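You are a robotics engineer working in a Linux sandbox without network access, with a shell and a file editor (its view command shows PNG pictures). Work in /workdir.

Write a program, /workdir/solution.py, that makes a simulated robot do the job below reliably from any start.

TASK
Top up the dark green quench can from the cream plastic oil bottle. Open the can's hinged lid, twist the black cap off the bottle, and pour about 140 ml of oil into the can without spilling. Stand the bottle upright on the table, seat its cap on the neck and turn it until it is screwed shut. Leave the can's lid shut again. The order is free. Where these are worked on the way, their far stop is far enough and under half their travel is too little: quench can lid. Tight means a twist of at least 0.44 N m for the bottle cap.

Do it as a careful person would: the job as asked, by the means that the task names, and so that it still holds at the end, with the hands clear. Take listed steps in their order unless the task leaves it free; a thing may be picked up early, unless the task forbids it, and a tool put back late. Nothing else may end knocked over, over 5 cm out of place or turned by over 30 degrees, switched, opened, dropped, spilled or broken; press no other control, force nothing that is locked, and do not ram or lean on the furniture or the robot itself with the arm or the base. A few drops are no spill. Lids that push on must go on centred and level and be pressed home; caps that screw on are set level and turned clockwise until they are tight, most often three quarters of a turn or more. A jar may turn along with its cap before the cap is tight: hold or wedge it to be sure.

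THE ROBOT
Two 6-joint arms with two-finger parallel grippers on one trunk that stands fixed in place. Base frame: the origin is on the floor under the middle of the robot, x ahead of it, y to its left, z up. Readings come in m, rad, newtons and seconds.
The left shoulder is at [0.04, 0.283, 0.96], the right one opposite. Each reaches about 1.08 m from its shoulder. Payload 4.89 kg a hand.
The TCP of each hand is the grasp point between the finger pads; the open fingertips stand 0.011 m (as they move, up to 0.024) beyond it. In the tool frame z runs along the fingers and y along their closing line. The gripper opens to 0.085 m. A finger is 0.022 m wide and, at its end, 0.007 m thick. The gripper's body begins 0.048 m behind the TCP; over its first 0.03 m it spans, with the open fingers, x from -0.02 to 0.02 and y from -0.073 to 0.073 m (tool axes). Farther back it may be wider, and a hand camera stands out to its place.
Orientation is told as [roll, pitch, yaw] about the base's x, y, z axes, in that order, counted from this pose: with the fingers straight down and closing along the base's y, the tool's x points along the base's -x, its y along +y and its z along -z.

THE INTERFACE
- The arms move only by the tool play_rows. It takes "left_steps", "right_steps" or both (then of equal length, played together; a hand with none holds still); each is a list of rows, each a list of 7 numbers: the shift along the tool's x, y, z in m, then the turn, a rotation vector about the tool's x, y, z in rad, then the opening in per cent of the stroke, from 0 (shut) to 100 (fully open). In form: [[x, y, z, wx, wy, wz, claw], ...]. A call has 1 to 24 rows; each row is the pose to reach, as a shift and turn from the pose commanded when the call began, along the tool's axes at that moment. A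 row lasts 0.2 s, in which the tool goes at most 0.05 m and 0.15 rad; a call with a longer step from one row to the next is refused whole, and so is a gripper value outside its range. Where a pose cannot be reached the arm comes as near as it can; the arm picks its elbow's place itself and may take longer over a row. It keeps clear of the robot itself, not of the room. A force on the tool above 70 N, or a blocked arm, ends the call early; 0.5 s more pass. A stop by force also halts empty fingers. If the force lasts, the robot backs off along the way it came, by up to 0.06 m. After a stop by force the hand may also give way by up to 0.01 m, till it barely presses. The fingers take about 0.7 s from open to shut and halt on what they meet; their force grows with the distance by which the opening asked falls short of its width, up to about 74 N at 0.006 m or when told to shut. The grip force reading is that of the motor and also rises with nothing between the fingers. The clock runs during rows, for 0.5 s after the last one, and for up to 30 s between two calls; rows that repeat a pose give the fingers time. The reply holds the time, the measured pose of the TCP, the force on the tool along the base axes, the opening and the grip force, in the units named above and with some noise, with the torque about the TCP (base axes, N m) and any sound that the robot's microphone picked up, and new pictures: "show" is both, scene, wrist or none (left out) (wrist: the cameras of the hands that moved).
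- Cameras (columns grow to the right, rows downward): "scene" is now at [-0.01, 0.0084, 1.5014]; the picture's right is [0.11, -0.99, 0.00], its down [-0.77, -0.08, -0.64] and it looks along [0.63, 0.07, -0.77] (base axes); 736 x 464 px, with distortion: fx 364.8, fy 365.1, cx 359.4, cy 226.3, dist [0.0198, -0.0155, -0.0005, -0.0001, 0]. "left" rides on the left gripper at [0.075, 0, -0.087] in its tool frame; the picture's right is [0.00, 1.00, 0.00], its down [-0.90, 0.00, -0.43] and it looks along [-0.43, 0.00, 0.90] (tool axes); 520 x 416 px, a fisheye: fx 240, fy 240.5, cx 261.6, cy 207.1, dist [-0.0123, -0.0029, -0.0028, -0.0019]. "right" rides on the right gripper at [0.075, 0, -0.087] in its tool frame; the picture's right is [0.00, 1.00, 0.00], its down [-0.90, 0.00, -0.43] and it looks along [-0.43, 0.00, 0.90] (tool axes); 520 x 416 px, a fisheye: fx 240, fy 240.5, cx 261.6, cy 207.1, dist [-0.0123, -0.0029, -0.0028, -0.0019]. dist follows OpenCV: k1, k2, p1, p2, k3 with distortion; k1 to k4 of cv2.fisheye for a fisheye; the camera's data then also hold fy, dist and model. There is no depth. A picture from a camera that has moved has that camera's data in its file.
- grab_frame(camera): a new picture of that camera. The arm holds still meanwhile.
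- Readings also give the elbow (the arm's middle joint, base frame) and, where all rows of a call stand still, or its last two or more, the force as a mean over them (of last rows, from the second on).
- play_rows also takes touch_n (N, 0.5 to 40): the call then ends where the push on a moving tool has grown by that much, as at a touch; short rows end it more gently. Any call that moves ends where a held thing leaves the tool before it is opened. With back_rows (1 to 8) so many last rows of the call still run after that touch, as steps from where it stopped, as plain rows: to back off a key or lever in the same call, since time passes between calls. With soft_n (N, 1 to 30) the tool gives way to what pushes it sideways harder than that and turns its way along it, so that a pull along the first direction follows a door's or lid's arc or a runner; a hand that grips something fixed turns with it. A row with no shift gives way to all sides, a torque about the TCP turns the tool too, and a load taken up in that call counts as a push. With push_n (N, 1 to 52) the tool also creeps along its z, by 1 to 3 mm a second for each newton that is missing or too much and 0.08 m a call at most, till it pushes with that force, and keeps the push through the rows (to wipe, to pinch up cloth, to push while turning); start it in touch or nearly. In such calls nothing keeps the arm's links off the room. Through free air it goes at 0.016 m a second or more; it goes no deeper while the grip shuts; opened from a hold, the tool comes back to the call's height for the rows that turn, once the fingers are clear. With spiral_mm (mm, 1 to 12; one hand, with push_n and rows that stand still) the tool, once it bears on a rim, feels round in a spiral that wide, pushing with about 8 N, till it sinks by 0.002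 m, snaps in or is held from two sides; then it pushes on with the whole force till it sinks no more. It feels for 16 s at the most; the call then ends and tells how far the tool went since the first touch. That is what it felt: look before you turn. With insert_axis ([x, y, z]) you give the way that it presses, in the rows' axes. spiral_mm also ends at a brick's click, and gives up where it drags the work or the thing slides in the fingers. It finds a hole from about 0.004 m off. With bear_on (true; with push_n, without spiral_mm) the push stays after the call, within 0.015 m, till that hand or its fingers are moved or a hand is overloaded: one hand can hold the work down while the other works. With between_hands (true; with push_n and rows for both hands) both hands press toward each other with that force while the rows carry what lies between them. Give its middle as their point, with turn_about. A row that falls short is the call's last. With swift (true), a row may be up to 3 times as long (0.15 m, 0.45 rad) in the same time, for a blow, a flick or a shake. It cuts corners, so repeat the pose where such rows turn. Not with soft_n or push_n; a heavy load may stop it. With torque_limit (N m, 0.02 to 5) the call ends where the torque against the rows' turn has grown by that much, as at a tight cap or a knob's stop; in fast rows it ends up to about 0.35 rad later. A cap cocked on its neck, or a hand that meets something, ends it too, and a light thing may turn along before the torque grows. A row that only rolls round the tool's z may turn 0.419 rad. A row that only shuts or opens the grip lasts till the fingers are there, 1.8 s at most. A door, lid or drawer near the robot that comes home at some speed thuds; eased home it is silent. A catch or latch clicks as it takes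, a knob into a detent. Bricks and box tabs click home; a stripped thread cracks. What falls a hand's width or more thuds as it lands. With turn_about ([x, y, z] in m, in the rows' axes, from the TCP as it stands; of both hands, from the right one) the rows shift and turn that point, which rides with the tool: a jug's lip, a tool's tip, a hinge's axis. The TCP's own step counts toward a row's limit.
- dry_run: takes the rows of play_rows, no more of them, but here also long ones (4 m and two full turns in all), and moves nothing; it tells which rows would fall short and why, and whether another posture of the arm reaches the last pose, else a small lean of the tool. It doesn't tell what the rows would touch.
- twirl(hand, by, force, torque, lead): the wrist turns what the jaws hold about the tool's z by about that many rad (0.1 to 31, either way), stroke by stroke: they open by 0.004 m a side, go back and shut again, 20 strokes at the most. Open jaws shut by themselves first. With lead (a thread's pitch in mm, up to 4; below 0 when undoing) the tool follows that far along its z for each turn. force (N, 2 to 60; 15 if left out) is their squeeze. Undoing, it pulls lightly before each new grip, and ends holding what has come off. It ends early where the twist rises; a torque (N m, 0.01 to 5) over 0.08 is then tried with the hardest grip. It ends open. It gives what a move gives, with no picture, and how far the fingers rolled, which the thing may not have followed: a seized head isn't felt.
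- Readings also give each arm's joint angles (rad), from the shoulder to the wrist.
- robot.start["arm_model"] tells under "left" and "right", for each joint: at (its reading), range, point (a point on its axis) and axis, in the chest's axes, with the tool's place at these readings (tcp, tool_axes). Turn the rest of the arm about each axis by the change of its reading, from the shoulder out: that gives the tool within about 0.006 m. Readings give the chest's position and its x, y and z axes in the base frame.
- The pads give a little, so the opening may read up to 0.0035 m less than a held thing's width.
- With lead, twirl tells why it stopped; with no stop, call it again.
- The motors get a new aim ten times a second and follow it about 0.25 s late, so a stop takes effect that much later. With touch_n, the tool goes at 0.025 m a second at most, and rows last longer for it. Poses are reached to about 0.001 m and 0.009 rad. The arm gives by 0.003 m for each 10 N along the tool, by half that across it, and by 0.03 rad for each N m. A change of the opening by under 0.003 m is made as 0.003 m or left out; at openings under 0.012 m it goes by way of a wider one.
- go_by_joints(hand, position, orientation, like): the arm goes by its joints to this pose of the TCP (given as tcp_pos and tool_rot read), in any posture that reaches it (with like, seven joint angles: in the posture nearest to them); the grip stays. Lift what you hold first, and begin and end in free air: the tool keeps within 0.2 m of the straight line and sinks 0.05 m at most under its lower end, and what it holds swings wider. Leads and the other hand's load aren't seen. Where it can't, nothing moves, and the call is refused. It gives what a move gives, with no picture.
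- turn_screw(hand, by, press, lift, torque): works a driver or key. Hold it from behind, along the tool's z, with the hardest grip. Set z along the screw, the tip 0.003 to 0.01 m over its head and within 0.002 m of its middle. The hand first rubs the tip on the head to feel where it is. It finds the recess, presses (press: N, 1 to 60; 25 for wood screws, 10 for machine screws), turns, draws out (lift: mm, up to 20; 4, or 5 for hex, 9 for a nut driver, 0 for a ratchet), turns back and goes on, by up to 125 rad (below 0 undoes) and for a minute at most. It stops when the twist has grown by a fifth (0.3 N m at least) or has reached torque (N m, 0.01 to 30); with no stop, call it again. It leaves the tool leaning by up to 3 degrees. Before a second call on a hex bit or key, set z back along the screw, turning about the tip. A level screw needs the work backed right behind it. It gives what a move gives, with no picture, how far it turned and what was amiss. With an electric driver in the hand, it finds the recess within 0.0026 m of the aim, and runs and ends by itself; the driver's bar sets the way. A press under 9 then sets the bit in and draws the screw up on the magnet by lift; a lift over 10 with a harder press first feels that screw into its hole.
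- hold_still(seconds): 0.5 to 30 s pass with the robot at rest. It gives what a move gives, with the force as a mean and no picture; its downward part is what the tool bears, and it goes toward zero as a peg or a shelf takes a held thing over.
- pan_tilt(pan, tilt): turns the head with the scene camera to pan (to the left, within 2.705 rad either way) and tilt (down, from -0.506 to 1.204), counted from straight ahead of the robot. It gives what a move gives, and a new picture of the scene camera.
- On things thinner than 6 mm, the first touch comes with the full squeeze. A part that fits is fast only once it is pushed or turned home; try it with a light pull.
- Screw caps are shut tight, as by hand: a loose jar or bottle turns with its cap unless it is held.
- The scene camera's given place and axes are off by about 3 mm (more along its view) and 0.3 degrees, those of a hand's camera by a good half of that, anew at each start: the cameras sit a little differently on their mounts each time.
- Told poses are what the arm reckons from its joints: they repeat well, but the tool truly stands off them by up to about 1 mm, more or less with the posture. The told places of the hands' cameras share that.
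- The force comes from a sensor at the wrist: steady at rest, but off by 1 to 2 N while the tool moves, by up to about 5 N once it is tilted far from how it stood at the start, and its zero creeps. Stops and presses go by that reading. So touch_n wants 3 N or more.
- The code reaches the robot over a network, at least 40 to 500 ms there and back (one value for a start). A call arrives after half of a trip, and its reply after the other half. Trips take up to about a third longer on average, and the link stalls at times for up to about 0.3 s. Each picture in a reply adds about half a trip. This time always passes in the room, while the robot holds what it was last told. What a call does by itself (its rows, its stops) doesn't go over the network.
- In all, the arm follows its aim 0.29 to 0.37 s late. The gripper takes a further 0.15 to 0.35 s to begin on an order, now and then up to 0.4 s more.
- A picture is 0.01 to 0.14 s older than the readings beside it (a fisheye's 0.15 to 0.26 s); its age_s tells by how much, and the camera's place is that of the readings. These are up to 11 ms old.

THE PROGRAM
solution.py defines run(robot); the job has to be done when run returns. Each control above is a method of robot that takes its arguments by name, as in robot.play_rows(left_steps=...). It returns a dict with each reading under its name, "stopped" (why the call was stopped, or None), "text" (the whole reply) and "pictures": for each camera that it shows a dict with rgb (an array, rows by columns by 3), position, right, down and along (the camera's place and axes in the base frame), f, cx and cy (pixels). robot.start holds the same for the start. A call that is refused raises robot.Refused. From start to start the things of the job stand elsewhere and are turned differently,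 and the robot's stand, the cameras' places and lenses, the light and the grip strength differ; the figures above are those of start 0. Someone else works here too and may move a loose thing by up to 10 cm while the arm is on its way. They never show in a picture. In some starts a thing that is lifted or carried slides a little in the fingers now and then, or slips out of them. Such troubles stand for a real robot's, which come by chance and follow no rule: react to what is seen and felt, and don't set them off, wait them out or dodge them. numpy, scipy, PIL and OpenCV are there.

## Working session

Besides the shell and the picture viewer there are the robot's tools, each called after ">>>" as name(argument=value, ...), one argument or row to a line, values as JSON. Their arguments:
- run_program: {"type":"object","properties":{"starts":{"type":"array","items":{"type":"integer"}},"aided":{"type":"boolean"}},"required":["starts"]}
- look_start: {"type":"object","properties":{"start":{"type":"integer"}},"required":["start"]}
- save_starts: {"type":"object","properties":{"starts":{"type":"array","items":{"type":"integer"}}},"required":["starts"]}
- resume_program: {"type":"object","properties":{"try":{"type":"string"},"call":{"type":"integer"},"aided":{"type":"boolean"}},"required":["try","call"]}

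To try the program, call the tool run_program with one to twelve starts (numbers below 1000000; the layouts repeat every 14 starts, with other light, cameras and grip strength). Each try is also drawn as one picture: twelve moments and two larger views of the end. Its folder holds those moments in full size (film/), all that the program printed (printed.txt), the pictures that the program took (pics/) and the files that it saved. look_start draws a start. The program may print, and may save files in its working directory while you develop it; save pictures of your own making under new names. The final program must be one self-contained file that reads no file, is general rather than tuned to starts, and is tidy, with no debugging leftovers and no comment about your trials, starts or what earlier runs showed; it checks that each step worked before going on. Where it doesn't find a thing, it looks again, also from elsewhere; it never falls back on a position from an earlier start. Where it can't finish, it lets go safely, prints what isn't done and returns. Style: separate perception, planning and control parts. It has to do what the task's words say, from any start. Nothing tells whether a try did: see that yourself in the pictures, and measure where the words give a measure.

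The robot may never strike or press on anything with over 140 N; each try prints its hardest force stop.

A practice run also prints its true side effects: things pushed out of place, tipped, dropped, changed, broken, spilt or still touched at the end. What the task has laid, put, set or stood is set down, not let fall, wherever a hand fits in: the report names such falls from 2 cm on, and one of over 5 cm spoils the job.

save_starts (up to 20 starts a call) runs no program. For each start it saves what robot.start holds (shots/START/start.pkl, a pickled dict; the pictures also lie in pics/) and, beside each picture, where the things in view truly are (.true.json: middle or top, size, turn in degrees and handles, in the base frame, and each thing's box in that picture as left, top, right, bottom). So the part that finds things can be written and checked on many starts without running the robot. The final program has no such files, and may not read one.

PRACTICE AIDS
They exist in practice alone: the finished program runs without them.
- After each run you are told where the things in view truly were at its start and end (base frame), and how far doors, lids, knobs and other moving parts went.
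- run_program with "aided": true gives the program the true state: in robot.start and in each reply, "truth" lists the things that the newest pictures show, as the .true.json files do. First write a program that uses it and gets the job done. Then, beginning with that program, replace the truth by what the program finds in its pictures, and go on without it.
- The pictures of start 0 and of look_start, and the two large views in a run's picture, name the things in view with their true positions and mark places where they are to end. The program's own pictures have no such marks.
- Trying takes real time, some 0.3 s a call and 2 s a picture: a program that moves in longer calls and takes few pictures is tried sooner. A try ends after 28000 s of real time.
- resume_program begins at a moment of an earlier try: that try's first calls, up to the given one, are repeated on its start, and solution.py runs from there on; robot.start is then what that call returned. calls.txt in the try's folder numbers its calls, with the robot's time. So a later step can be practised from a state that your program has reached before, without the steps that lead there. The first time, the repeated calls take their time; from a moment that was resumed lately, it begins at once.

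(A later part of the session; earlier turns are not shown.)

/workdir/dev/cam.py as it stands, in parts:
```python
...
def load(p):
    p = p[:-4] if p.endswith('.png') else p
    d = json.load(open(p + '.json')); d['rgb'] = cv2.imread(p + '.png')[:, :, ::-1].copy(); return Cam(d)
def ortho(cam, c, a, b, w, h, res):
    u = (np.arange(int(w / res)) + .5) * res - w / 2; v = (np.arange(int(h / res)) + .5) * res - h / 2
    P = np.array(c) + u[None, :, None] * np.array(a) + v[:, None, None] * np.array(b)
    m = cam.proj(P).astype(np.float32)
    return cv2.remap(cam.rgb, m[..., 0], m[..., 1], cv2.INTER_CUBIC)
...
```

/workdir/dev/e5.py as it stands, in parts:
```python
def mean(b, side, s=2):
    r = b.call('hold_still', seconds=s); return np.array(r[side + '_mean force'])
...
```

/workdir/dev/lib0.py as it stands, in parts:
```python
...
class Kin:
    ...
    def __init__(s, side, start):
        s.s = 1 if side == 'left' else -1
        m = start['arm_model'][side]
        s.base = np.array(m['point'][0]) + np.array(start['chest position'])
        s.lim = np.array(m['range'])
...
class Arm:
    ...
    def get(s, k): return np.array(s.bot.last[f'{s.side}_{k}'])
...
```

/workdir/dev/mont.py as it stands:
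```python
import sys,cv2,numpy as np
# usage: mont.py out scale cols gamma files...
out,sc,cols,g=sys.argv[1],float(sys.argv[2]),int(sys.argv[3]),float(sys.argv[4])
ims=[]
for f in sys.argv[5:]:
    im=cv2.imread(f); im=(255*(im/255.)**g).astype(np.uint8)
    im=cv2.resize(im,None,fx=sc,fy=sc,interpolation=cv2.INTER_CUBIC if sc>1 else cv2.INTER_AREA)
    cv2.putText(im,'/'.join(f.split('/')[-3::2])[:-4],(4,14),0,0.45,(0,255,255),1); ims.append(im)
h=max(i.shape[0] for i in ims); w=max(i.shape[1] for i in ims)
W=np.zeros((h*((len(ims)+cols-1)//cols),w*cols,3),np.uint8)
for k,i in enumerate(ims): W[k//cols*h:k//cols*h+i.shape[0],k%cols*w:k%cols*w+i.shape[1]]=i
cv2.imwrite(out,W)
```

View /workdir/pics/m.png

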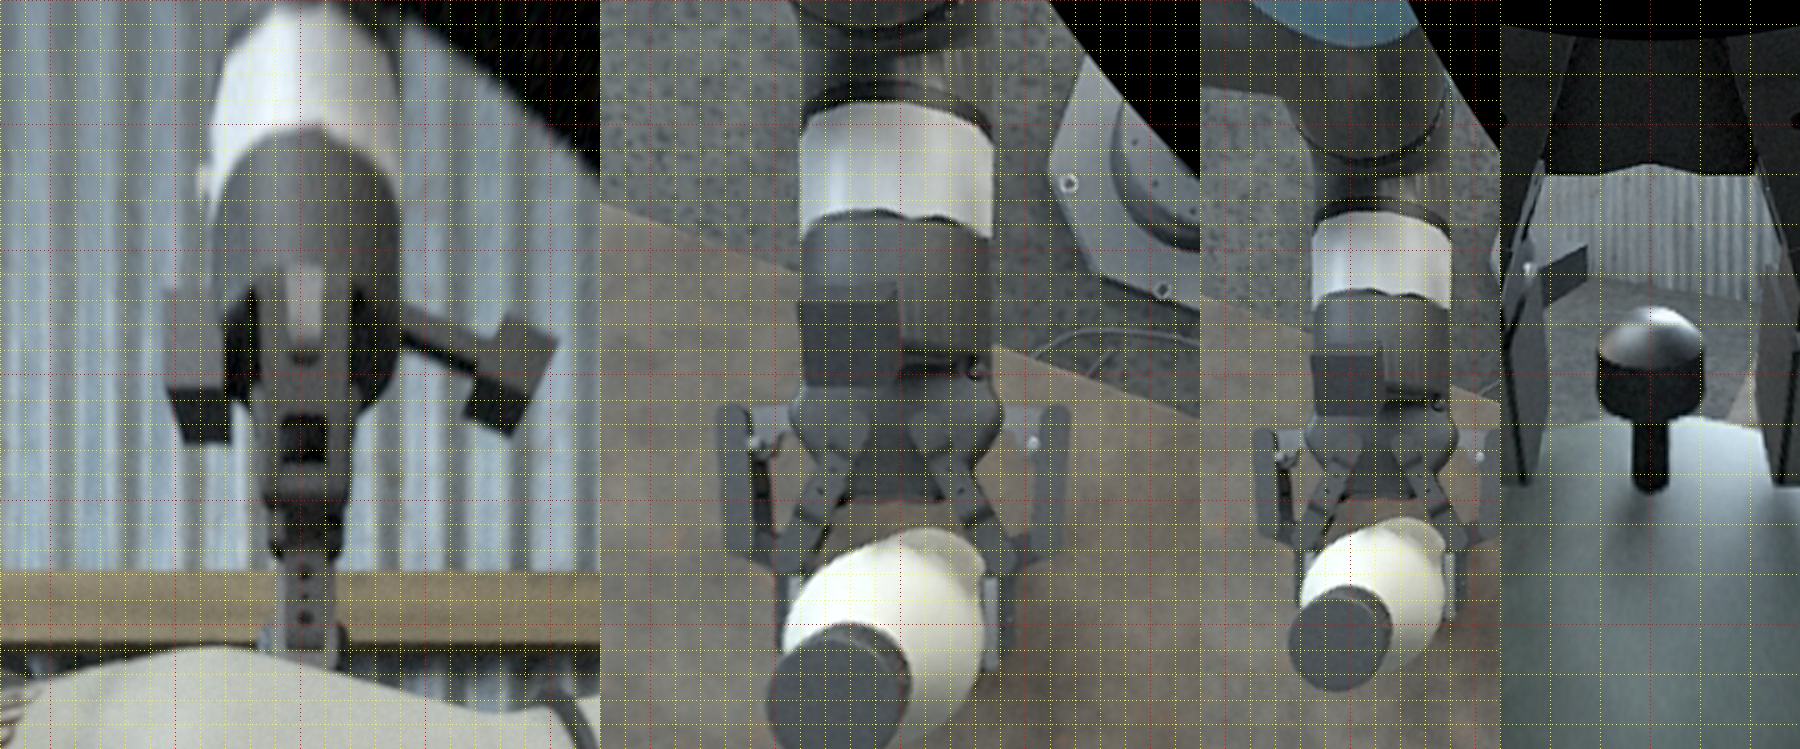

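>>> save_starts(
  starts=[14,15,16,17,18,19,20,21,22,23,24,25,26,27,28,29,30,31,32,33],
)

```text
shots/14: start.pkl, pics/000_scene.true.json, pics/000_right.true.json, pics/000_left.true.json
shots/15: start.pkl, pics/000_scene.true.json, pics/000_right.true.json, pics/000_left.true.json
shots/16: start.pkl, pics/000_scene.true.json, pics/000_right.true.json, pics/000_left.true.json
shots/17: start.pkl, pics/000_scene.true.json, pics/000_right.true.json, pics/000_left.true.json
shots/18: start.pkl, pics/000_scene.true.json, pics/000_right.true.json, pics/000_left.true.json
shots/19: start.pkl, pics/000_scene.true.json, pics/000_right.true.json, pics/000_left.true.json
shots/20: start.pkl, pics/000_scene.true.json, pics/000_right.true.json, pics/000_left.true.json
shots/21: start.pkl, pics/000_scene.true.json, pics/000_right.true.json, pics/000_left.true.json
shots/22: start.pkl, pics/000_scene.true.json, pics/000_right.true.json, pics/000_left.true.json
shots/23: start.pkl, pics/000_scene.true.json, pics/000_right.true.json, pics/000_left.true.json
shots/24: start.pkl, pics/000_scene.true.json, pics/000_right.true.json, pics/000_left.true.json
shots/25: start.pkl, pics/000_scene.true.json, pics/000_right.true.json, pics/000_left.true.json
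shots/26: start.pkl, pics/000_scene.true.json, pics/000_right.true.json, pics/000_left.true.json
shots/27: start.pkl, pics/000_scene.true.json, pics/000_right.true.json, pics/000_left.true.json
shots/28: start.pkl, pics/000_scene.true.json, pics/000_right.true.json, pics/000_left.true.json
shots/29: start.pkl, pics/000_scene.true.json, pics/000_right.true.json, pics/000_left.true.json
shots/30: start.pkl, pics/000_scene.true.json, pics/000_right.true.json, pics/000_left.true.json
shots/31: start.pkl, pics/000_scene.true.json, pics/000_right.true.json, pics/000_left.true.json
shots/32: start.pkl, pics/000_scene.true.json, pics/000_right.true.json, pics/000_left.true.json
shots/33: start.pkl, pics/000_scene.true.json, pics/000_right.true.json, pics/000_left.true.json
```

>>> save_starts(
  starts=[34,35,36,37,38,39,40,41,42,43,44,45,46,47,48,49,50,51,52,53],
)

```text
shots/34: start.pkl, pics/000_scene.true.json, pics/000_right.true.json, pics/000_left.true.json
shots/35: start.pkl, pics/000_scene.true.json, pics/000_right.true.json, pics/000_left.true.json
shots/36: start.pkl, pics/000_scene.true.json, pics/000_right.true.json, pics/000_left.true.json
shots/37: start.pkl, pics/000_scene.true.json, pics/000_right.true.json, pics/000_left.true.json
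shots/38: start.pkl, pics/000_scene.true.json, pics/000_right.true.json, pics/000_left.true.json
shots/39: start.pkl, pics/000_scene.true.json, pics/000_right.true.json, pics/000_left.true.json
shots/40: start.pkl, pics/000_scene.true.json, pics/000_right.true.json, pics/000_left.true.json
shots/41: start.pkl, pics/000_scene.true.json, pics/000_right.true.json, pics/000_left.true.json
shots/42: start.pkl, pics/000_scene.true.json, pics/000_right.true.json, pics/000_left.true.json
shots/43: start.pkl, pics/000_scene.true.json, pics/000_right.true.json, pics/000_left.true.json
shots/44: start.pkl, pics/000_scene.true.json, pics/000_right.true.json, pics/000_left.true.json
shots/45: start.pkl, pics/000_scene.true.json, pics/000_right.true.json, pics/000_left.true.json
shots/46: start.pkl, pics/000_scene.true.json, pics/000_right.true.json, pics/000_left.true.json
shots/47: start.pkl, pics/000_scene.true.json, pics/000_right.true.json, pics/000_left.true.json
shots/48: start.pkl, pics/000_scene.true.json, pics/000_right.true.json, pics/000_left.true.json
shots/49: start.pkl, pics/000_scene.true.json, pics/000_right.true.json, pics/000_left.true.json
shots/50: start.pkl, pics/000_scene.true.json, pics/000_right.true.json, pics/000_left.true.json
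shots/51: start.pkl, pics/000_scene.true.json, pics/000_right.true.json, pics/000_left.true.json
shots/52: start.pkl, pics/000_scene.true.json, pics/000_right.true.json, pics/000_left.true.json
shots/53: start.pkl, pics/000_scene.true.json, pics/000_right.true.json, pics/000_left.true.json
```

>>> save_starts(
  starts=[54,55,56,57,58,59,60,61,62,63,64,65,66,67,68,69,70,71,72,73],
)

```text
shots/54: start.pkl, pics/000_scene.true.json, pics/000_right.true.json, pics/000_left.true.json
shots/55: start.pkl, pics/000_scene.true.json, pics/000_right.true.json, pics/000_left.true.json
shots/56: start.pkl, pics/000_scene.true.json, pics/000_right.true.json, pics/000_left.true.json
shots/57: start.pkl, pics/000_scene.true.json, pics/000_right.true.json, pics/000_left.true.json
shots/58: start.pkl, pics/000_scene.true.json, pics/000_right.true.json, pics/000_left.true.json
shots/59: start.pkl, pics/000_scene.true.json, pics/000_right.true.json, pics/000_left.true.json
shots/60: start.pkl, pics/000_scene.true.json, pics/000_right.true.json, pics/000_left.true.json
shots/61: start.pkl, pics/000_scene.true.json, pics/000_right.true.json, pics/000_left.true.json
shots/62: start.pkl, pics/000_scene.true.json, pics/000_right.true.json, pics/000_left.true.json
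shots/63: start.pkl, pics/000_scene.true.json, pics/000_right.true.json, pics/000_left.true.json
shots/64: start.pkl, pics/000_scene.true.json, pics/000_right.true.json, pics/000_left.true.json
shots/65: start.pkl, pics/000_scene.true.json, pics/000_right.true.json, pics/000_left.true.json
shots/66: start.pkl, pics/000_scene.true.json, pics/000_right.true.json, pics/000_left.true.json
shots/67: start.pkl, pics/000_scene.true.json, pics/000_right.true.json, pics/000_left.true.json
shots/68: start.pkl, pics/000_scene.true.json, pics/000_right.true.json, pics/000_left.true.json
shots/69: start.pkl, pics/000_scene.true.json, pics/000_right.true.json, pics/000_left.true.json
shots/70: start.pkl, pics/000_scene.true.json, pics/000_right.true.json, pics/000_left.true.json
shots/71: start.pkl, pics/000_scene.true.json, pics/000_right.true.json, pics/000_left.true.json
shots/72: start.pkl, pics/000_scene.true.json, pics/000_right.true.json, pics/000_left.true.json
shots/73: start.pkl, pics/000_scene.true.json, pics/000_right.true.json, pics/000_left.true.json
```

```bash
cd /workdir; python3 -c "
import json,pickle
for s in (0,14,28,42,56,2,16,30,44,6,20,34,48):
    t=json.load(open(f'shots/{s}/pics/000_scene.true.json'))['things']
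    d=pickle.load(open(f'shots/{s}/start.pkl','rb'))
    print(s,d['left_tcp_pos'],d['head pan, tilt'],[(x.get('centre',x.get('top')),x.get('yaw')) for x in t[1:4]])
"
python3 dev/mont.py pics/m.png 0.5 5 1 $(for s in $(seq 14 43); do echo shots/$s/pics/000_scene.png; done)
```

```text
0 [0.5172, 0.2171, 1.2163] [0.11, 0.883] [([0.659, 0.325, 0.889], -168.0), ([0.59, -0.126, 0.88], -156.0), ([0.773, 0.01, 0.79], -90.0)]
14 [0.3538, 0.1602, 1.2934] [0.185, 0.911] [([0.659, 0.325, 0.889], -168.0), ([0.59, -0.126, 0.88], -156.0), ([0.773, 0.01, 0.79], -90.0)]
28 [0.5145, 0.2225, 1.2102] [0.002, 0.747] [([0.659, 0.325, 0.889], -168.0), ([0.59, -0.126, 0.88], -156.0), ([0.773, 0.01, 0.79], -90.0)]
42 [0.4877, 0.2755, 1.2012] [0.134, 0.909] [([0.659, 0.325, 0.889], -168.0), ([0.59, -0.126, 0.88], -156.0), ([0.773, 0.01, 0.79], -90.0)]
56 [0.4399, 0.1758, 1.2533] [-0.026, 0.684] [([0.659, 0.325, 0.889], -168.0), ([0.59, -0.126, 0.88], -156.0), ([0.773, 0.01, 0.79], -90.0)]
2 [0.3529, 0.1616, 1.2967] [-0.072, 0.763] [([0.786, 0.111, 0.889], 83.0), ([0.804, -0.159, 0.88], 70.0), ([0.822, -0.083, 0.79], -45.0)]
16 [0.3699, 0.1174, 1.2759] [-0.089, 0.798] [([0.786, 0.111, 0.889], 83.0), ([0.804, -0.159, 0.88], 69.0), ([0.822, -0.083, 0.79], -45.0)]
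30 [0.3643, 0.1334, 1.2718] [-0.037, 0.691] [([0.786, 0.111, 0.889], 83.0), ([0.804, -0.159, 0.88], 70.0), ([0.822, -0.083, 0.79], -45.0)]
44 [0.4353, 0.1888, 1.2588] [0.058, 0.628] [([0.786, 0.111, 0.889], 83.0), ([0.804, -0.159, 0.88], 69.0), ([0.822, -0.083, 0.79], -45.0)]
6 [0.4606, 0.1132, 1.2043] [-0.321, 0.756] [([0.542, 0.04, 0.889], -13.0), ([0.891, -0.146, 0.88], -131.0), ([0.773, -0.04, 0.79], -90.0)]
20 [0.3717, 0.1105, 1.2797] [0.038, 0.775] [([0.542, 0.04, 0.889], -13.0), ([0.891, -0.146, 0.88], -131.0), ([0.773, -0.04, 0.79], -90.0)]
34 [0.3727, 0.1076, 1.2824] [-0.148, 0.66] [([0.542, 0.04, 0.889], -13.0), ([0.891, -0.146, 0.88], -131.0), ([0.772, -0.04, 0.79], -90.0)]
48 [0.441, 0.1747, 1.2344] [-0.195, 0.689] [([0.542, 0.04, 0.889], -13.0), ([0.891, -0.146, 0.88], -131.0), ([0.772, -0.04, 0.79], -90.0)]
```

View /workdir/pics/m.png

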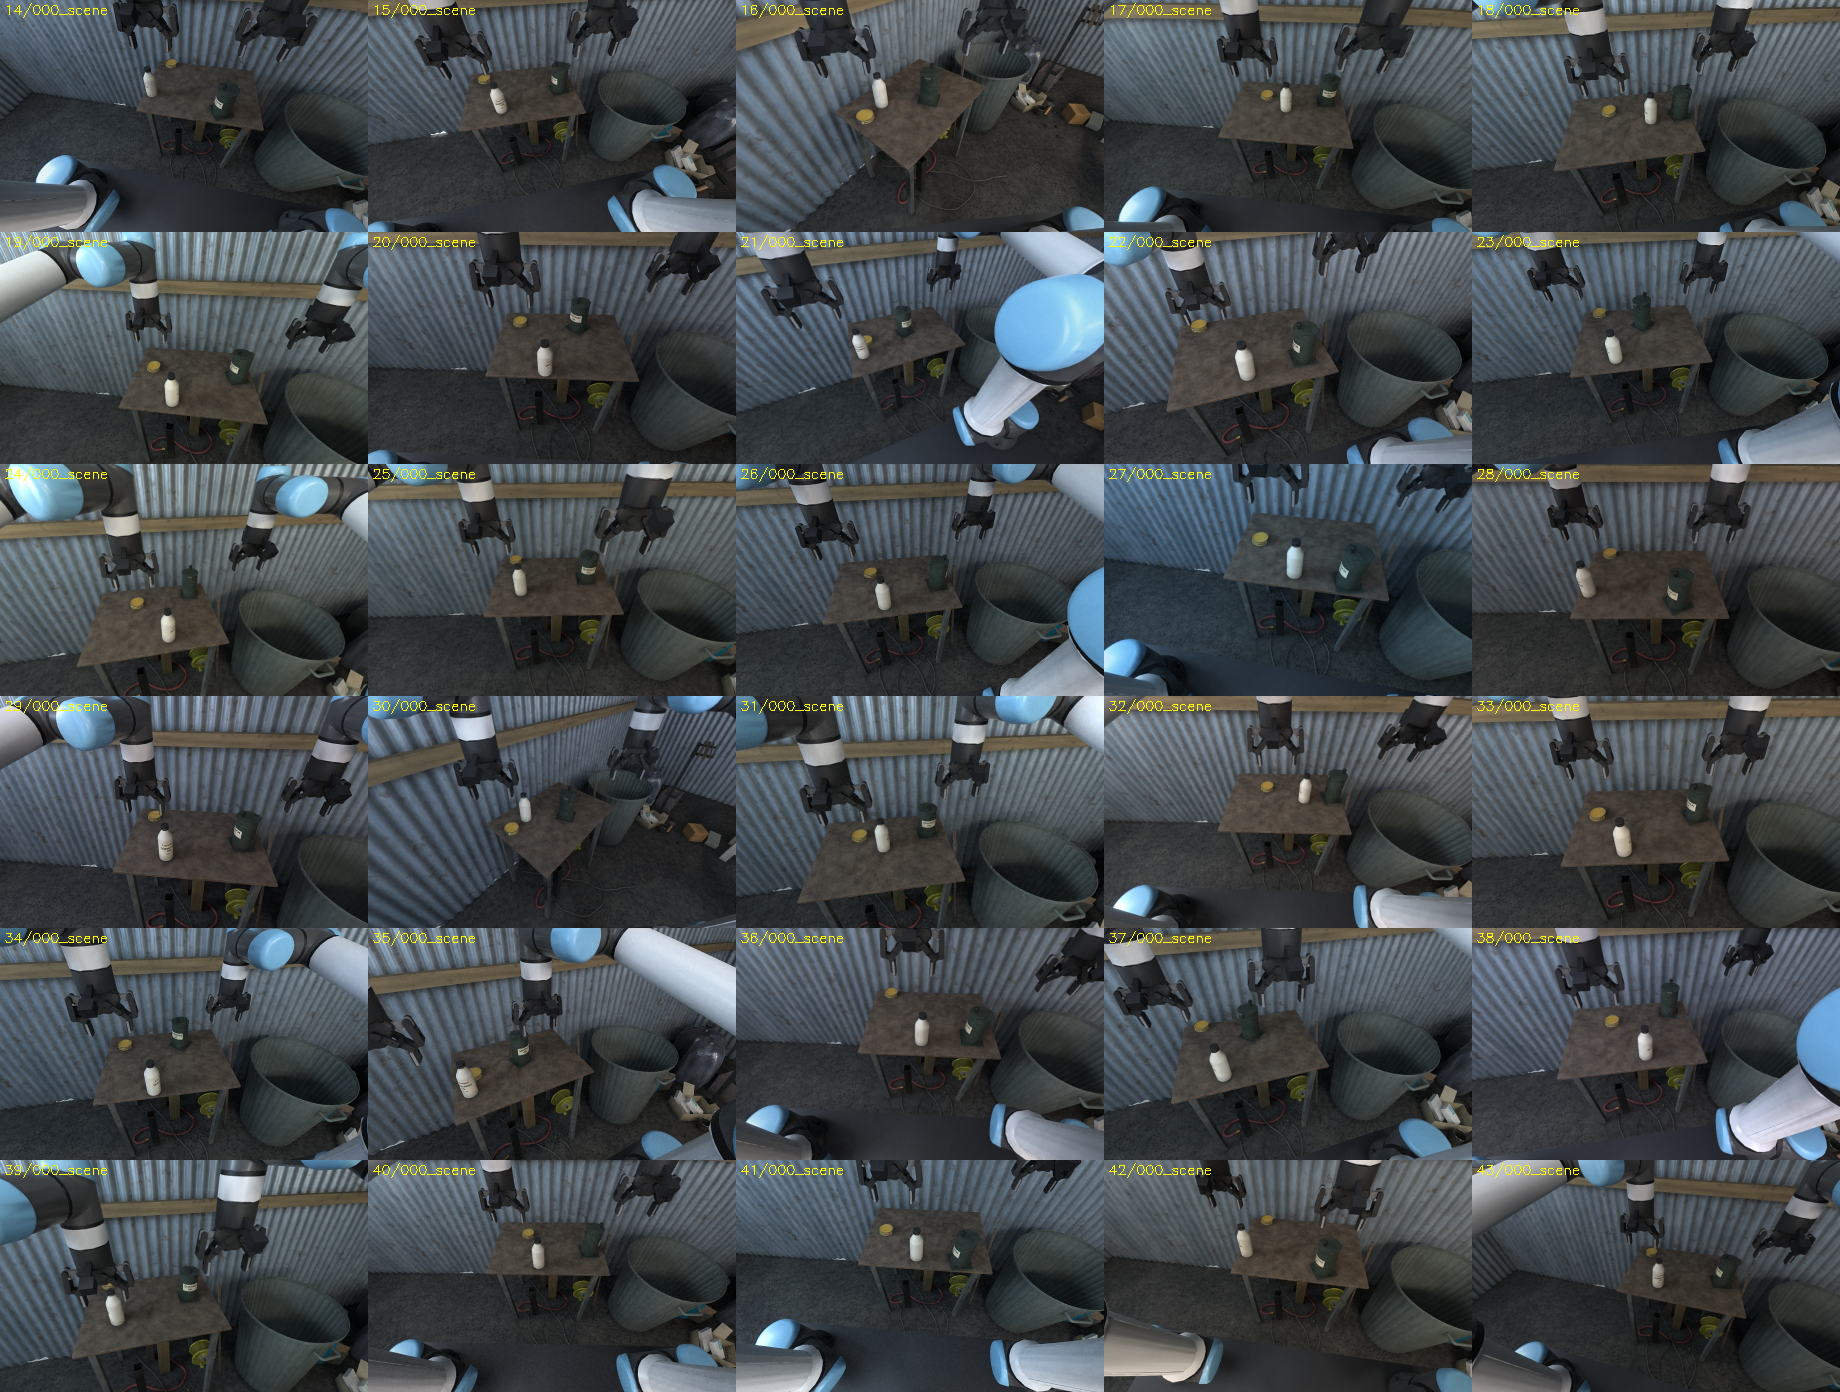

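```bash
mkdir -p /workdir/src && cd /workdir/src && cat > a_head.py <<'EOF'
"""Top up the quench can with about 140 ml of oil from the bottle, and shut both again.

Parts: geometry, perception (pictures -> places, oil level), planning (kinematics, clearance,
paths), control (checked arm moves) and the job itself.
"""
import warnings

import cv2
import numpy as np
from scipy.ndimage import gaussian_filter1d, map_coordinates
from scipy.optimize import least_squares
from scipy.spatial.transform import Rotation

# ======================================================================================
# The things of the job (m, rad, ml) and small geometry helpers
# ======================================================================================

TARGET_ML = 140.0

TABLE_Z = 0.79
TABLE_HALF = np.array([0.2375, 0.34])          # half depth (towards the wall), half width

CAN_RADIUS, CAN_BORE, RIM_Z = 0.0505, 0.049, TABLE_Z + 0.18
LID_RADIUS, LID_Z, LID_STOP = 0.0545, RIM_Z + 0.004, np.radians(105)
HINGE_OUT, HINGE_Z = 0.059, RIM_Z + 0.004      # hinge axis: from the can's axis, height
LID_OUT, KNOB_OUT, KNOB_Z, KNOB_RADIUS = 0.002, 0.030, RIM_Z + 0.030, 0.011

BOTTLE_RADIUS, BOTTLE_HEIGHT, MOUTH_RADIUS = 0.035, 0.198, 0.0145
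BOTTLE_OUTLINE = np.array([[0.0, 0.033], [0.006, 0.035], [0.128, 0.035], [0.137, 0.0332],
                           [0.176, 0.0155], [0.198, MOUTH_RADIUS]])      # height, radius
RING_HEIGHT, RING_RADIUS = 0.1805, 0.0175      # the dark ring on the neck
CAP_RADIUS, CAP_HEIGHT, CAP_TOP = 0.018, 0.016, 0.201

UP = np.array([0.0, 0.0, 1.0])
TOOL_DOWN = np.diag([-1.0, 1.0, -1.0])
CAMERA_AT, CAMERA_TILT = np.array([0.075, 0.0, -0.087]), 0.445


class Trouble(Exception):
    """A step did not work."""


def unit(v):
    v = np.asarray(v, float)
    return v / np.linalg.norm(v, axis=-1, keepdims=True)


def norm(v):
    return float(np.linalg.norm(v))


def wrap(angle):
    return (angle + np.pi) % (2 * np.pi) - np.pi


def heading(angle):
    """Level unit vector(s) at an angle from the base's x."""
    return np.stack([np.cos(angle), np.sin(angle), np.zeros_like(angle, float)], -1)


def bearing(v):
    return float(np.arctan2(v[1], v[0]))


def at_height(xy, z):
    return np.array([xy[0], xy[1], z], float)


def turn(vector):
    """Rotation matrix of a rotation vector."""
    return cv2.Rodrigues(np.asarray(vector, float))[0]


def turn_of(matrix):
    return Rotation.from_matrix(matrix).as_rotvec()


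def frame(z, x_hint):
    """Axes (as columns) with this z, and x as near to the hint as can be."""
    z = unit(z)
    x = unit(np.asarray(x_hint, float) - z * np.dot(x_hint, z))
    return np.column_stack([x, np.cross(z, x), z])


def from_rpy(rpy):
    return Rotation.from_euler("xyz", rpy).as_matrix() @ TOOL_DOWN


def to_rpy(matrix):
    with warnings.catch_warnings():
        warnings.simplefilter("ignore")
        return Rotation.from_matrix(matrix @ TOOL_DOWN).as_euler("xyz")


def bottle_radius(height):
    return np.interp(height, *BOTTLE_OUTLINE.T)


class Table:
    def __init__(self, centre, to_wall):
        self.centre = np.asarray(centre, float)
        self.axes = np.array([heading(to_wall)[:2], heading(to_wall + np.pi / 2)[:2]])

    def local(self, points):
        return (np.asarray(points)[..., :2] - self.centre) @ self.axes.T

    def margin(self, points):
        """How far inside the table's edge these points lie."""
        return (TABLE_HALF - np.abs(self.local(points))).min(-1)

    def grid(self, step, margin):
        a, b = (np.arange(-h + margin, h - margin + 1e-9, step) for h in TABLE_HALF)
        return self.centre + np.stack(np.meshgrid(a, b), -1).reshape(-1, 2) @ self.axes


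class Can:
    """The can's axis, the bearing of its hinge from that axis, and the lid's angle."""

    def __init__(self, xy, hinge=0.0, angle=0.0):
        self.xy, self.hinge, self.angle = np.asarray(xy, float), hinge, angle

    def opened(self, angle):
        return Can(self.xy, self.hinge, angle)

    @property
    def pivot(self):
        return at_height(self.xy, HINGE_Z) + HINGE_OUT * heading(self.hinge)

    @property
    def lid_axes(self):
        """Columns: from the knob towards the hinge, the hinge's axis, the lid's upper normal."""
        shut = frame(UP, heading(self.hinge))
        return turn(shut[:, 1] * self.angle) @ shut

    def on_lid(self, out, z):
        """The point of the lid that is `out` from the can's axis at height z when it is shut."""
        return self.pivot + self.lid_axes @ np.array([-HINGE_OUT - out, 0.0, z - HINGE_Z])

    @property
    def knob(self):
        return self.on_lid(KNOB_OUT, KNOB_Z)

    @property
    def lid_centre(self):
        return self.on_lid(LID_OUT, LID_Z)


EOF
cat > b_see.py <<'EOF'
# ======================================================================================
# Perception
# ======================================================================================

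class View:
    """A picture with its camera. Colours are logarithms, so a cast or gain is only an offset."""

    def __init__(self, picture):
        self.rgb = np.asarray(picture["rgb"])
        self.eye = np.asarray(picture["position"], float)
        u, _, v = np.linalg.svd(np.column_stack([picture[k] for k in ("right", "down", "along")]))
        self.axes = u @ v
        self.focal = np.array([picture["f"], picture.get("fy", picture["f"])], float)
        self.middle = np.array([picture["cx"], picture["cy"]], float)
        self.dist = np.append(np.asarray(picture.get("dist", []), float), np.zeros(5))
        self.fisheye = picture.get("model") == "fisheye"
        self.log = np.log(cv2.GaussianBlur(self.rgb.astype(np.float32), (0, 0), 0.7) + 10.0)

    def pixels(self, points):
        """Where points show, and whether they are inside the picture."""
        c = (np.asarray(points, float) - self.eye) @ self.axes
        k, radial = self.dist, np.hypot(c[..., 0], c[..., 1]) + 1e-12
        off_axis = np.arctan2(radial, c[..., 2])
        if self.fisheye:
            t2 = off_axis ** 2
            bent = off_axis * (1 + t2 * (k[0] + t2 * (k[1] + t2 * (k[2] + t2 * k[3]))))
            flat = c[..., :2] * (bent / radial)[..., None]
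        else:
            x, y = (c[..., i] / np.maximum(c[..., 2], 1e-6) for i in (0, 1))
            r2 = x * x + y * y
            gain = 1 + r2 * (k[0] + r2 * (k[1] + r2 * k[4]))
            flat = np.stack([x * gain + 2 * k[2] * x * y + k[3] * (r2 + 2 * x * x),
                             y * gain + 2 * k[3] * x * y + k[2] * (r2 + 2 * y * y)], -1)
        uv = flat * self.focal + self.middle
        size = np.array(self.rgb.shape[1::-1])
        return uv, (off_axis < 1.05) & np.all((uv > 1) & (uv < size - 2), -1)

    def colours(self, points):
        """Log colours at points in space; NaN outside the picture."""
        uv, inside = self.pixels(points)
        where = [uv[..., 1].ravel(), uv[..., 0].ravel()]
        found = np.stack([map_coordinates(self.log[..., i], where, order=1, mode="nearest")
                          for i in range(3)], -1).reshape(*inside.shape, 3)
        return np.where(inside[..., None], found, np.nan)

    def across(self, points, axis=UP):
        """Unit vectors at the points, square to both the line of sight and the axis."""
        return unit(np.cross(np.asarray(points) - self.eye, axis))


def brightness(c):
    return c.mean(-1)


def redness(c):
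    return c[..., 0] - c[..., 2]


def greenness(c):
    return c[..., 1] - c[..., 0]


def share(values, scale):
    """Mean over the last axis of values/scale, each counted within -1..1 and unseen ones as 0."""
    return np.nan_to_num(np.clip(values / scale, -1, 1)).mean(-1)


def best_place(score, places, step):
    """The best of these places, sharpened on a finer grid, and its score."""
    best = places[np.argmax(score(places))]
    ticks = np.linspace(-step, step, 9)
    near = best + np.stack(np.meshgrid(ticks, ticks), -1).reshape(-1, 2)
    values = score(near)
    return near[np.argmax(values)], float(values.max())


def find_table(views):
    """The brown rectangle whose edge stands out best from the wall and floor round it."""
    ticks = np.linspace(-0.92, 0.92, 12)
    sides = [(np.array([s, 0.0]), np.array([0.0, 1.0])) for s in (-1, 1)]
    sides += [(along, out) for out, along in sides[1:]] + [(np.array([0.0, -1.0]), np.array([1.0, 0.0]))]
    edge = np.concatenate([(out + ticks[:, None] * along) * TABLE_HALF for out, along in sides])
    outward = np.concatenate([np.tile(out, (len(ticks), 1)) for out, _ in sides])

    def score(centres, angle, gap):
        axes = Table((0, 0), angle).axes
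        total = 0.0
        for view in views:
            inner, outer = (view.colours(np.insert(centres[:, None] + (edge + s * gap * outward) @ axes,
                                                   2, TABLE_Z, -1)) for s in (-1, 1))
            total = total + share(redness(inner - outer) - greenness(inner - outer), 0.15)
        return total / len(views)

    def search(xs, ys, angles, gap):
        centres = np.stack(np.meshgrid(xs, ys), -1).reshape(-1, 2)
        values = np.array([score(centres, angle, gap) for angle in angles])
        i, j = np.unravel_index(np.argmax(values), values.shape)
        return centres[j], angles[i], values[i, j]

    centre, angle, value = search(np.arange(0.55, 1.05, 0.025), np.arange(-0.45, 0.46, 0.025),
                                  np.radians(np.arange(-75, 76, 7.5)), 0.03)
    for reach, sweep, gap in ((0.03, 0.1, 0.014), (0.008, 0.025, 0.007)):
        ticks9 = np.linspace(-1, 1, 9)
        centre, angle, value = search(centre[0] + reach * ticks9, centre[1] + reach * ticks9,
                                      angle + sweep * ticks9, gap)
    return (Table(centre, angle), value) if value > 0.3 else (None, value)


def table_colour(view, table):
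    return np.nanmedian(view.colours(np.insert(table.grid(0.03, 0.02), 2, TABLE_Z, -1)), 0)


def upright_samples(view, places, heights, offsets):
    """Colours on the cross-sections of things that stand at the places: [place, sample, rgb]."""
    feet = np.insert(places, 2, TABLE_Z, -1)
    side = view.across(feet)
    return view.colours(feet[:, None] + np.outer(heights, UP) + side[:, None] * np.asarray(offsets)[:, None])


def spot_bottle(view, table):
    """Rough place of the capped bottle: a bright outline with a dark top."""
    ground = brightness(table_colour(view, table))
    heights = np.tile(np.linspace(0.01, 0.16, 8), 2)
    sides = np.repeat([-1.0, 1.0], 8)

    def score(places):
        def level(h, offsets):
            return brightness(upright_samples(view, places, h, offsets))
        inner = level(heights, sides * (bottle_radius(heights) - 0.008))
        outer = level(heights, sides * (bottle_radius(heights) + 0.009))
        neck = level(np.full(3, 0.158), np.array([-0.008, 0, 0.008]))
        cap = level(np.full(3, 0.199), np.array([-0.008, 0, 0.008]))
        return (share(inner - ground, 0.7) + share(inner - outer, 0.5) + 0.5 * share(neck - cap, 1.0)) / 2.5

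    place, value = best_place(score, table.grid(0.008, 0.0), 0.008)
    return (place, value) if value > 0.6 else (None, value)


def spot_can(view, table):
    """Rough place of the can: a green outline, darker than the table."""
    ground = table_colour(view, table)
    heights = np.tile(np.linspace(0.03, 0.18, 7), 2)
    sides = np.repeat([-1.0, 1.0], 7)

    def green(c):
        return greenness(c) + 0.5 * (c[..., 1] - c[..., 2]) - 0.15 * brightness(c)

    def score(places):
        inner, outer = (upright_samples(view, places, heights, sides * (CAN_RADIUS + d)) for d in (-0.012, 0.016))
        feet = np.insert(places, 2, TABLE_Z, -1)[:, None]
        away = unit((feet - view.eye) * [1, 1, 0])
        top, past = (view.colours(feet + 0.183 * UP + r * away) for r in (0.038, 0.075))
        foot = view.colours(feet + 0.015 * UP - CAN_RADIUS * away)
        ends = share(green(top - past), 0.15) + share(green(foot - ground), 0.25)
        return (share(green(inner - ground), 0.25) + share(green(inner - outer), 0.2) + 0.25 * ends) / 2.5

    place, value = best_place(score, table.grid(0.008, 0.02), 0.008)
    return (place, value) if value > 0.45 else (None, value)


def spot_tins(view, table):
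    """Places of low, strongly yellow things on the table."""
    places = table.grid(0.005, -0.01)
    c = view.colours(np.insert(places, 2, TABLE_Z + 0.022, -1)) - table_colour(view, table)
    hits = places[np.nan_to_num(c[:, :2].mean(-1) - c[:, 2]) > 0.33]
    found = []
    while len(hits) >= 12:
        crowd = np.linalg.norm(hits[:, None] - hits, axis=-1) < 0.05
        group = crowd[np.argmax(crowd.sum(1))]
        if group.sum() < 12:
            break
        found.append(hits[group].mean(0))
        hits = hits[~group]
    return found


EOF
cat > ../dev/t_scene.py <<'EOF'
import sys,pickle,json,time
exec(open('/workdir/src/a_head.py').read()+open('/workdir/src/b_see.py').read())
np.set_printoptions(precision=3,suppress=True)
for s in range(int(sys.argv[1]),int(sys.argv[2])):
    d=pickle.load(open(f'/workdir/shots/{s}/start.pkl','rb')); T={x['name']:x for x in json.load(open(f'/workdir/shots/{s}/pics/000_scene.true.json'))['things']}
    v=View(d['pictures']['scene']); t0=time.time()
    tb,val=find_table([v]); t1=time.time()
    if tb is None: print(s,'no table',val); continue
    tt=T['welding table']; b,bv=spot_bottle(v,tb); c,cv=spot_can(v,tb)
    f=lambda p,n: None if p is None or n not in T else (p-T[n]['centre'][:2])
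    print(s,'table %.2f'%val,tb.centre-tt['top'][:2],'%.1f'%(np.degrees(bearing(tb.axes[0]))-tt['yaw']-90),'| bottle %.2f'%bv,f(b,'quenching oil bottle'),'| can %.2f'%cv,f(c,'oil quench can'),'| tins',*spot_tins(v,tb),'%.1f %.1f'%(t1-t0,time.time()-t1))
EOF
python3 ../dev/t_scene.py 0 74
```

```text
0 table 0.51 [ 0.039 -0.022] 0.0 | bottle 0.96 [-0.011  0.005] | can 0.82 [ 0.036 -0.006] | tins [0.992 0.273] 0.5 0.1
1 table 0.32 [0.033 0.131] 36.1 | bottle 0.99 [0.001 0.003] | can 0.36 None | tins [0.995 0.266] 0.5 0.1
2 table 0.51 [-0.001 -0.045] 1.8 | bottle 1.00 [-0.004 -0.002] | can 0.98 [-0.002  0.006] | tins [0.69  0.193] [ 0.533 -0.194] 0.6 0.1
3 table 0.40 [ 0.004 -0.107] -29.7 | bottle 1.00 [-0.004  0.008] | can 0.85 [-0.01   0.007] | tins [0.816 0.216] [ 0.409 -0.146] 0.5 0.1
4 table 0.54 [0.031 0.027] 2.1 | bottle 0.99 [0.006 0.002] | can 0.96 [-0.004  0.004] | tins [0.817 0.134] 0.5 0.1
5 table 0.53 [0.038 0.026] 1.8 | bottle 1.00 [0.002 0.003] | can 0.84 [ 0.012 -0.006] | tins [0.763 0.265] 0.6 0.1
6 table 0.54 [-0.049 -0.023] -0.4 | bottle 1.00 [-0.019  0.006] | can 0.85 [-0.01  0.  ] | tins [0.909 0.22 ] 0.5 0.1
7 table 0.56 [-0.041 -0.039] 0.4 | bottle 0.97 [-0.012  0.003] | can 0.78 [-0.03   0.011] | tins [0.812 0.   ] 0.5 0.1
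8 no table 0.2806144
9 table 0.47 [0.028 0.019] -0.4 | bottle 1.00 [-0.015  0.004] | can 0.96 [-0.01  -0.005] | tins [0.989 0.216] 0.5 0.1
10 table 0.42 [-0.073 -0.031] -22.5 | bottle 0.99 [-0.012  0.006] | can 0.82 [-0.068  0.014] | tins [ 0.384 -0.17 ] [0.814 0.124] [ 0.419 -0.211] [ 0.333 -0.152] 0.5 0.1
11 table 0.32 [0.044 0.005] -7.8 | bottle 1.00 [0.007 0.004] | can 0.82 [0.011 0.002] | tins [1.06  0.216] 0.5 0.1
12 table 0.40 [-0.155 -0.009] -18.6 | bottle 1.00 [-0.007  0.004] | can 0.93 [-0.009  0.003] | tins [0.916 0.155] [ 0.444 -0.168] [ 0.49  -0.202] [ 0.388 -0.157] 0.5 0.1
13 table 0.53 [ 0.027 -0.029] 1.8 | bottle 1.00 [-0.003 -0.001] | can 0.84 [ 0.015 -0.001] | tins [0.784 0.268] 0.5 0.1
14 table 0.53 [ 0.031 -0.033] 0.0 | bottle 0.92 [-0.016 -0.   ] | can 0.84 [ 0.013 -0.003] | tins [0.991 0.268] 0.5 0.1
15 table 0.34 [0.033 0.141] 33.2 | bottle 0.98 [-0.003  0.002] | can 0.39 None | tins [0.987 0.264] [1.027 0.29 ] 0.5 0.1
16 table 0.53 [-0.008 -0.038] 1.8 | bottle 1.00 [-0.017  0.001] | can 0.97 [-0.015  0.013] | tins [0.681 0.195] [ 0.526 -0.188] 0.5 0.1Traceback (most recent call last):
  File "/workdir/src/../dev/t_scene.py", line 9, in <module>
    tt=T['welding table']; b,bv=spot_bottle(v,tb); c,cv=spot_can(v,tb)
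       ~^^^^^^^^^^^^^^^^^
KeyError: 'welding table'
```

```bash
cd /workdir/dev; python3 - <<'EOF'
from cam import *
o=[]
for s in (0,2,8,12):
    T={x['name']:x for x in json.load(open(f'/workdir/shots/{s}/pics/000_scene.true.json'))['things']}['welding table']
    a=np.radians(T['yaw']+90); x=np.array([np.cos(a),np.sin(a),0]); y=np.array([-x[1],x[0],0])
    im=ortho(load(f'/workdir/shots/{s}/pics/000_scene'),T['top'],-y,-x,0.9,0.7,0.001)
    o.append(grid(im,0.001,0.05))
cv2.imwrite('../pics/m.png',np.vstack([np.hstack(o[:2]),np.hstack(o[2:])])[:,:,::-1])
EOF
```

```text
(no output)
```

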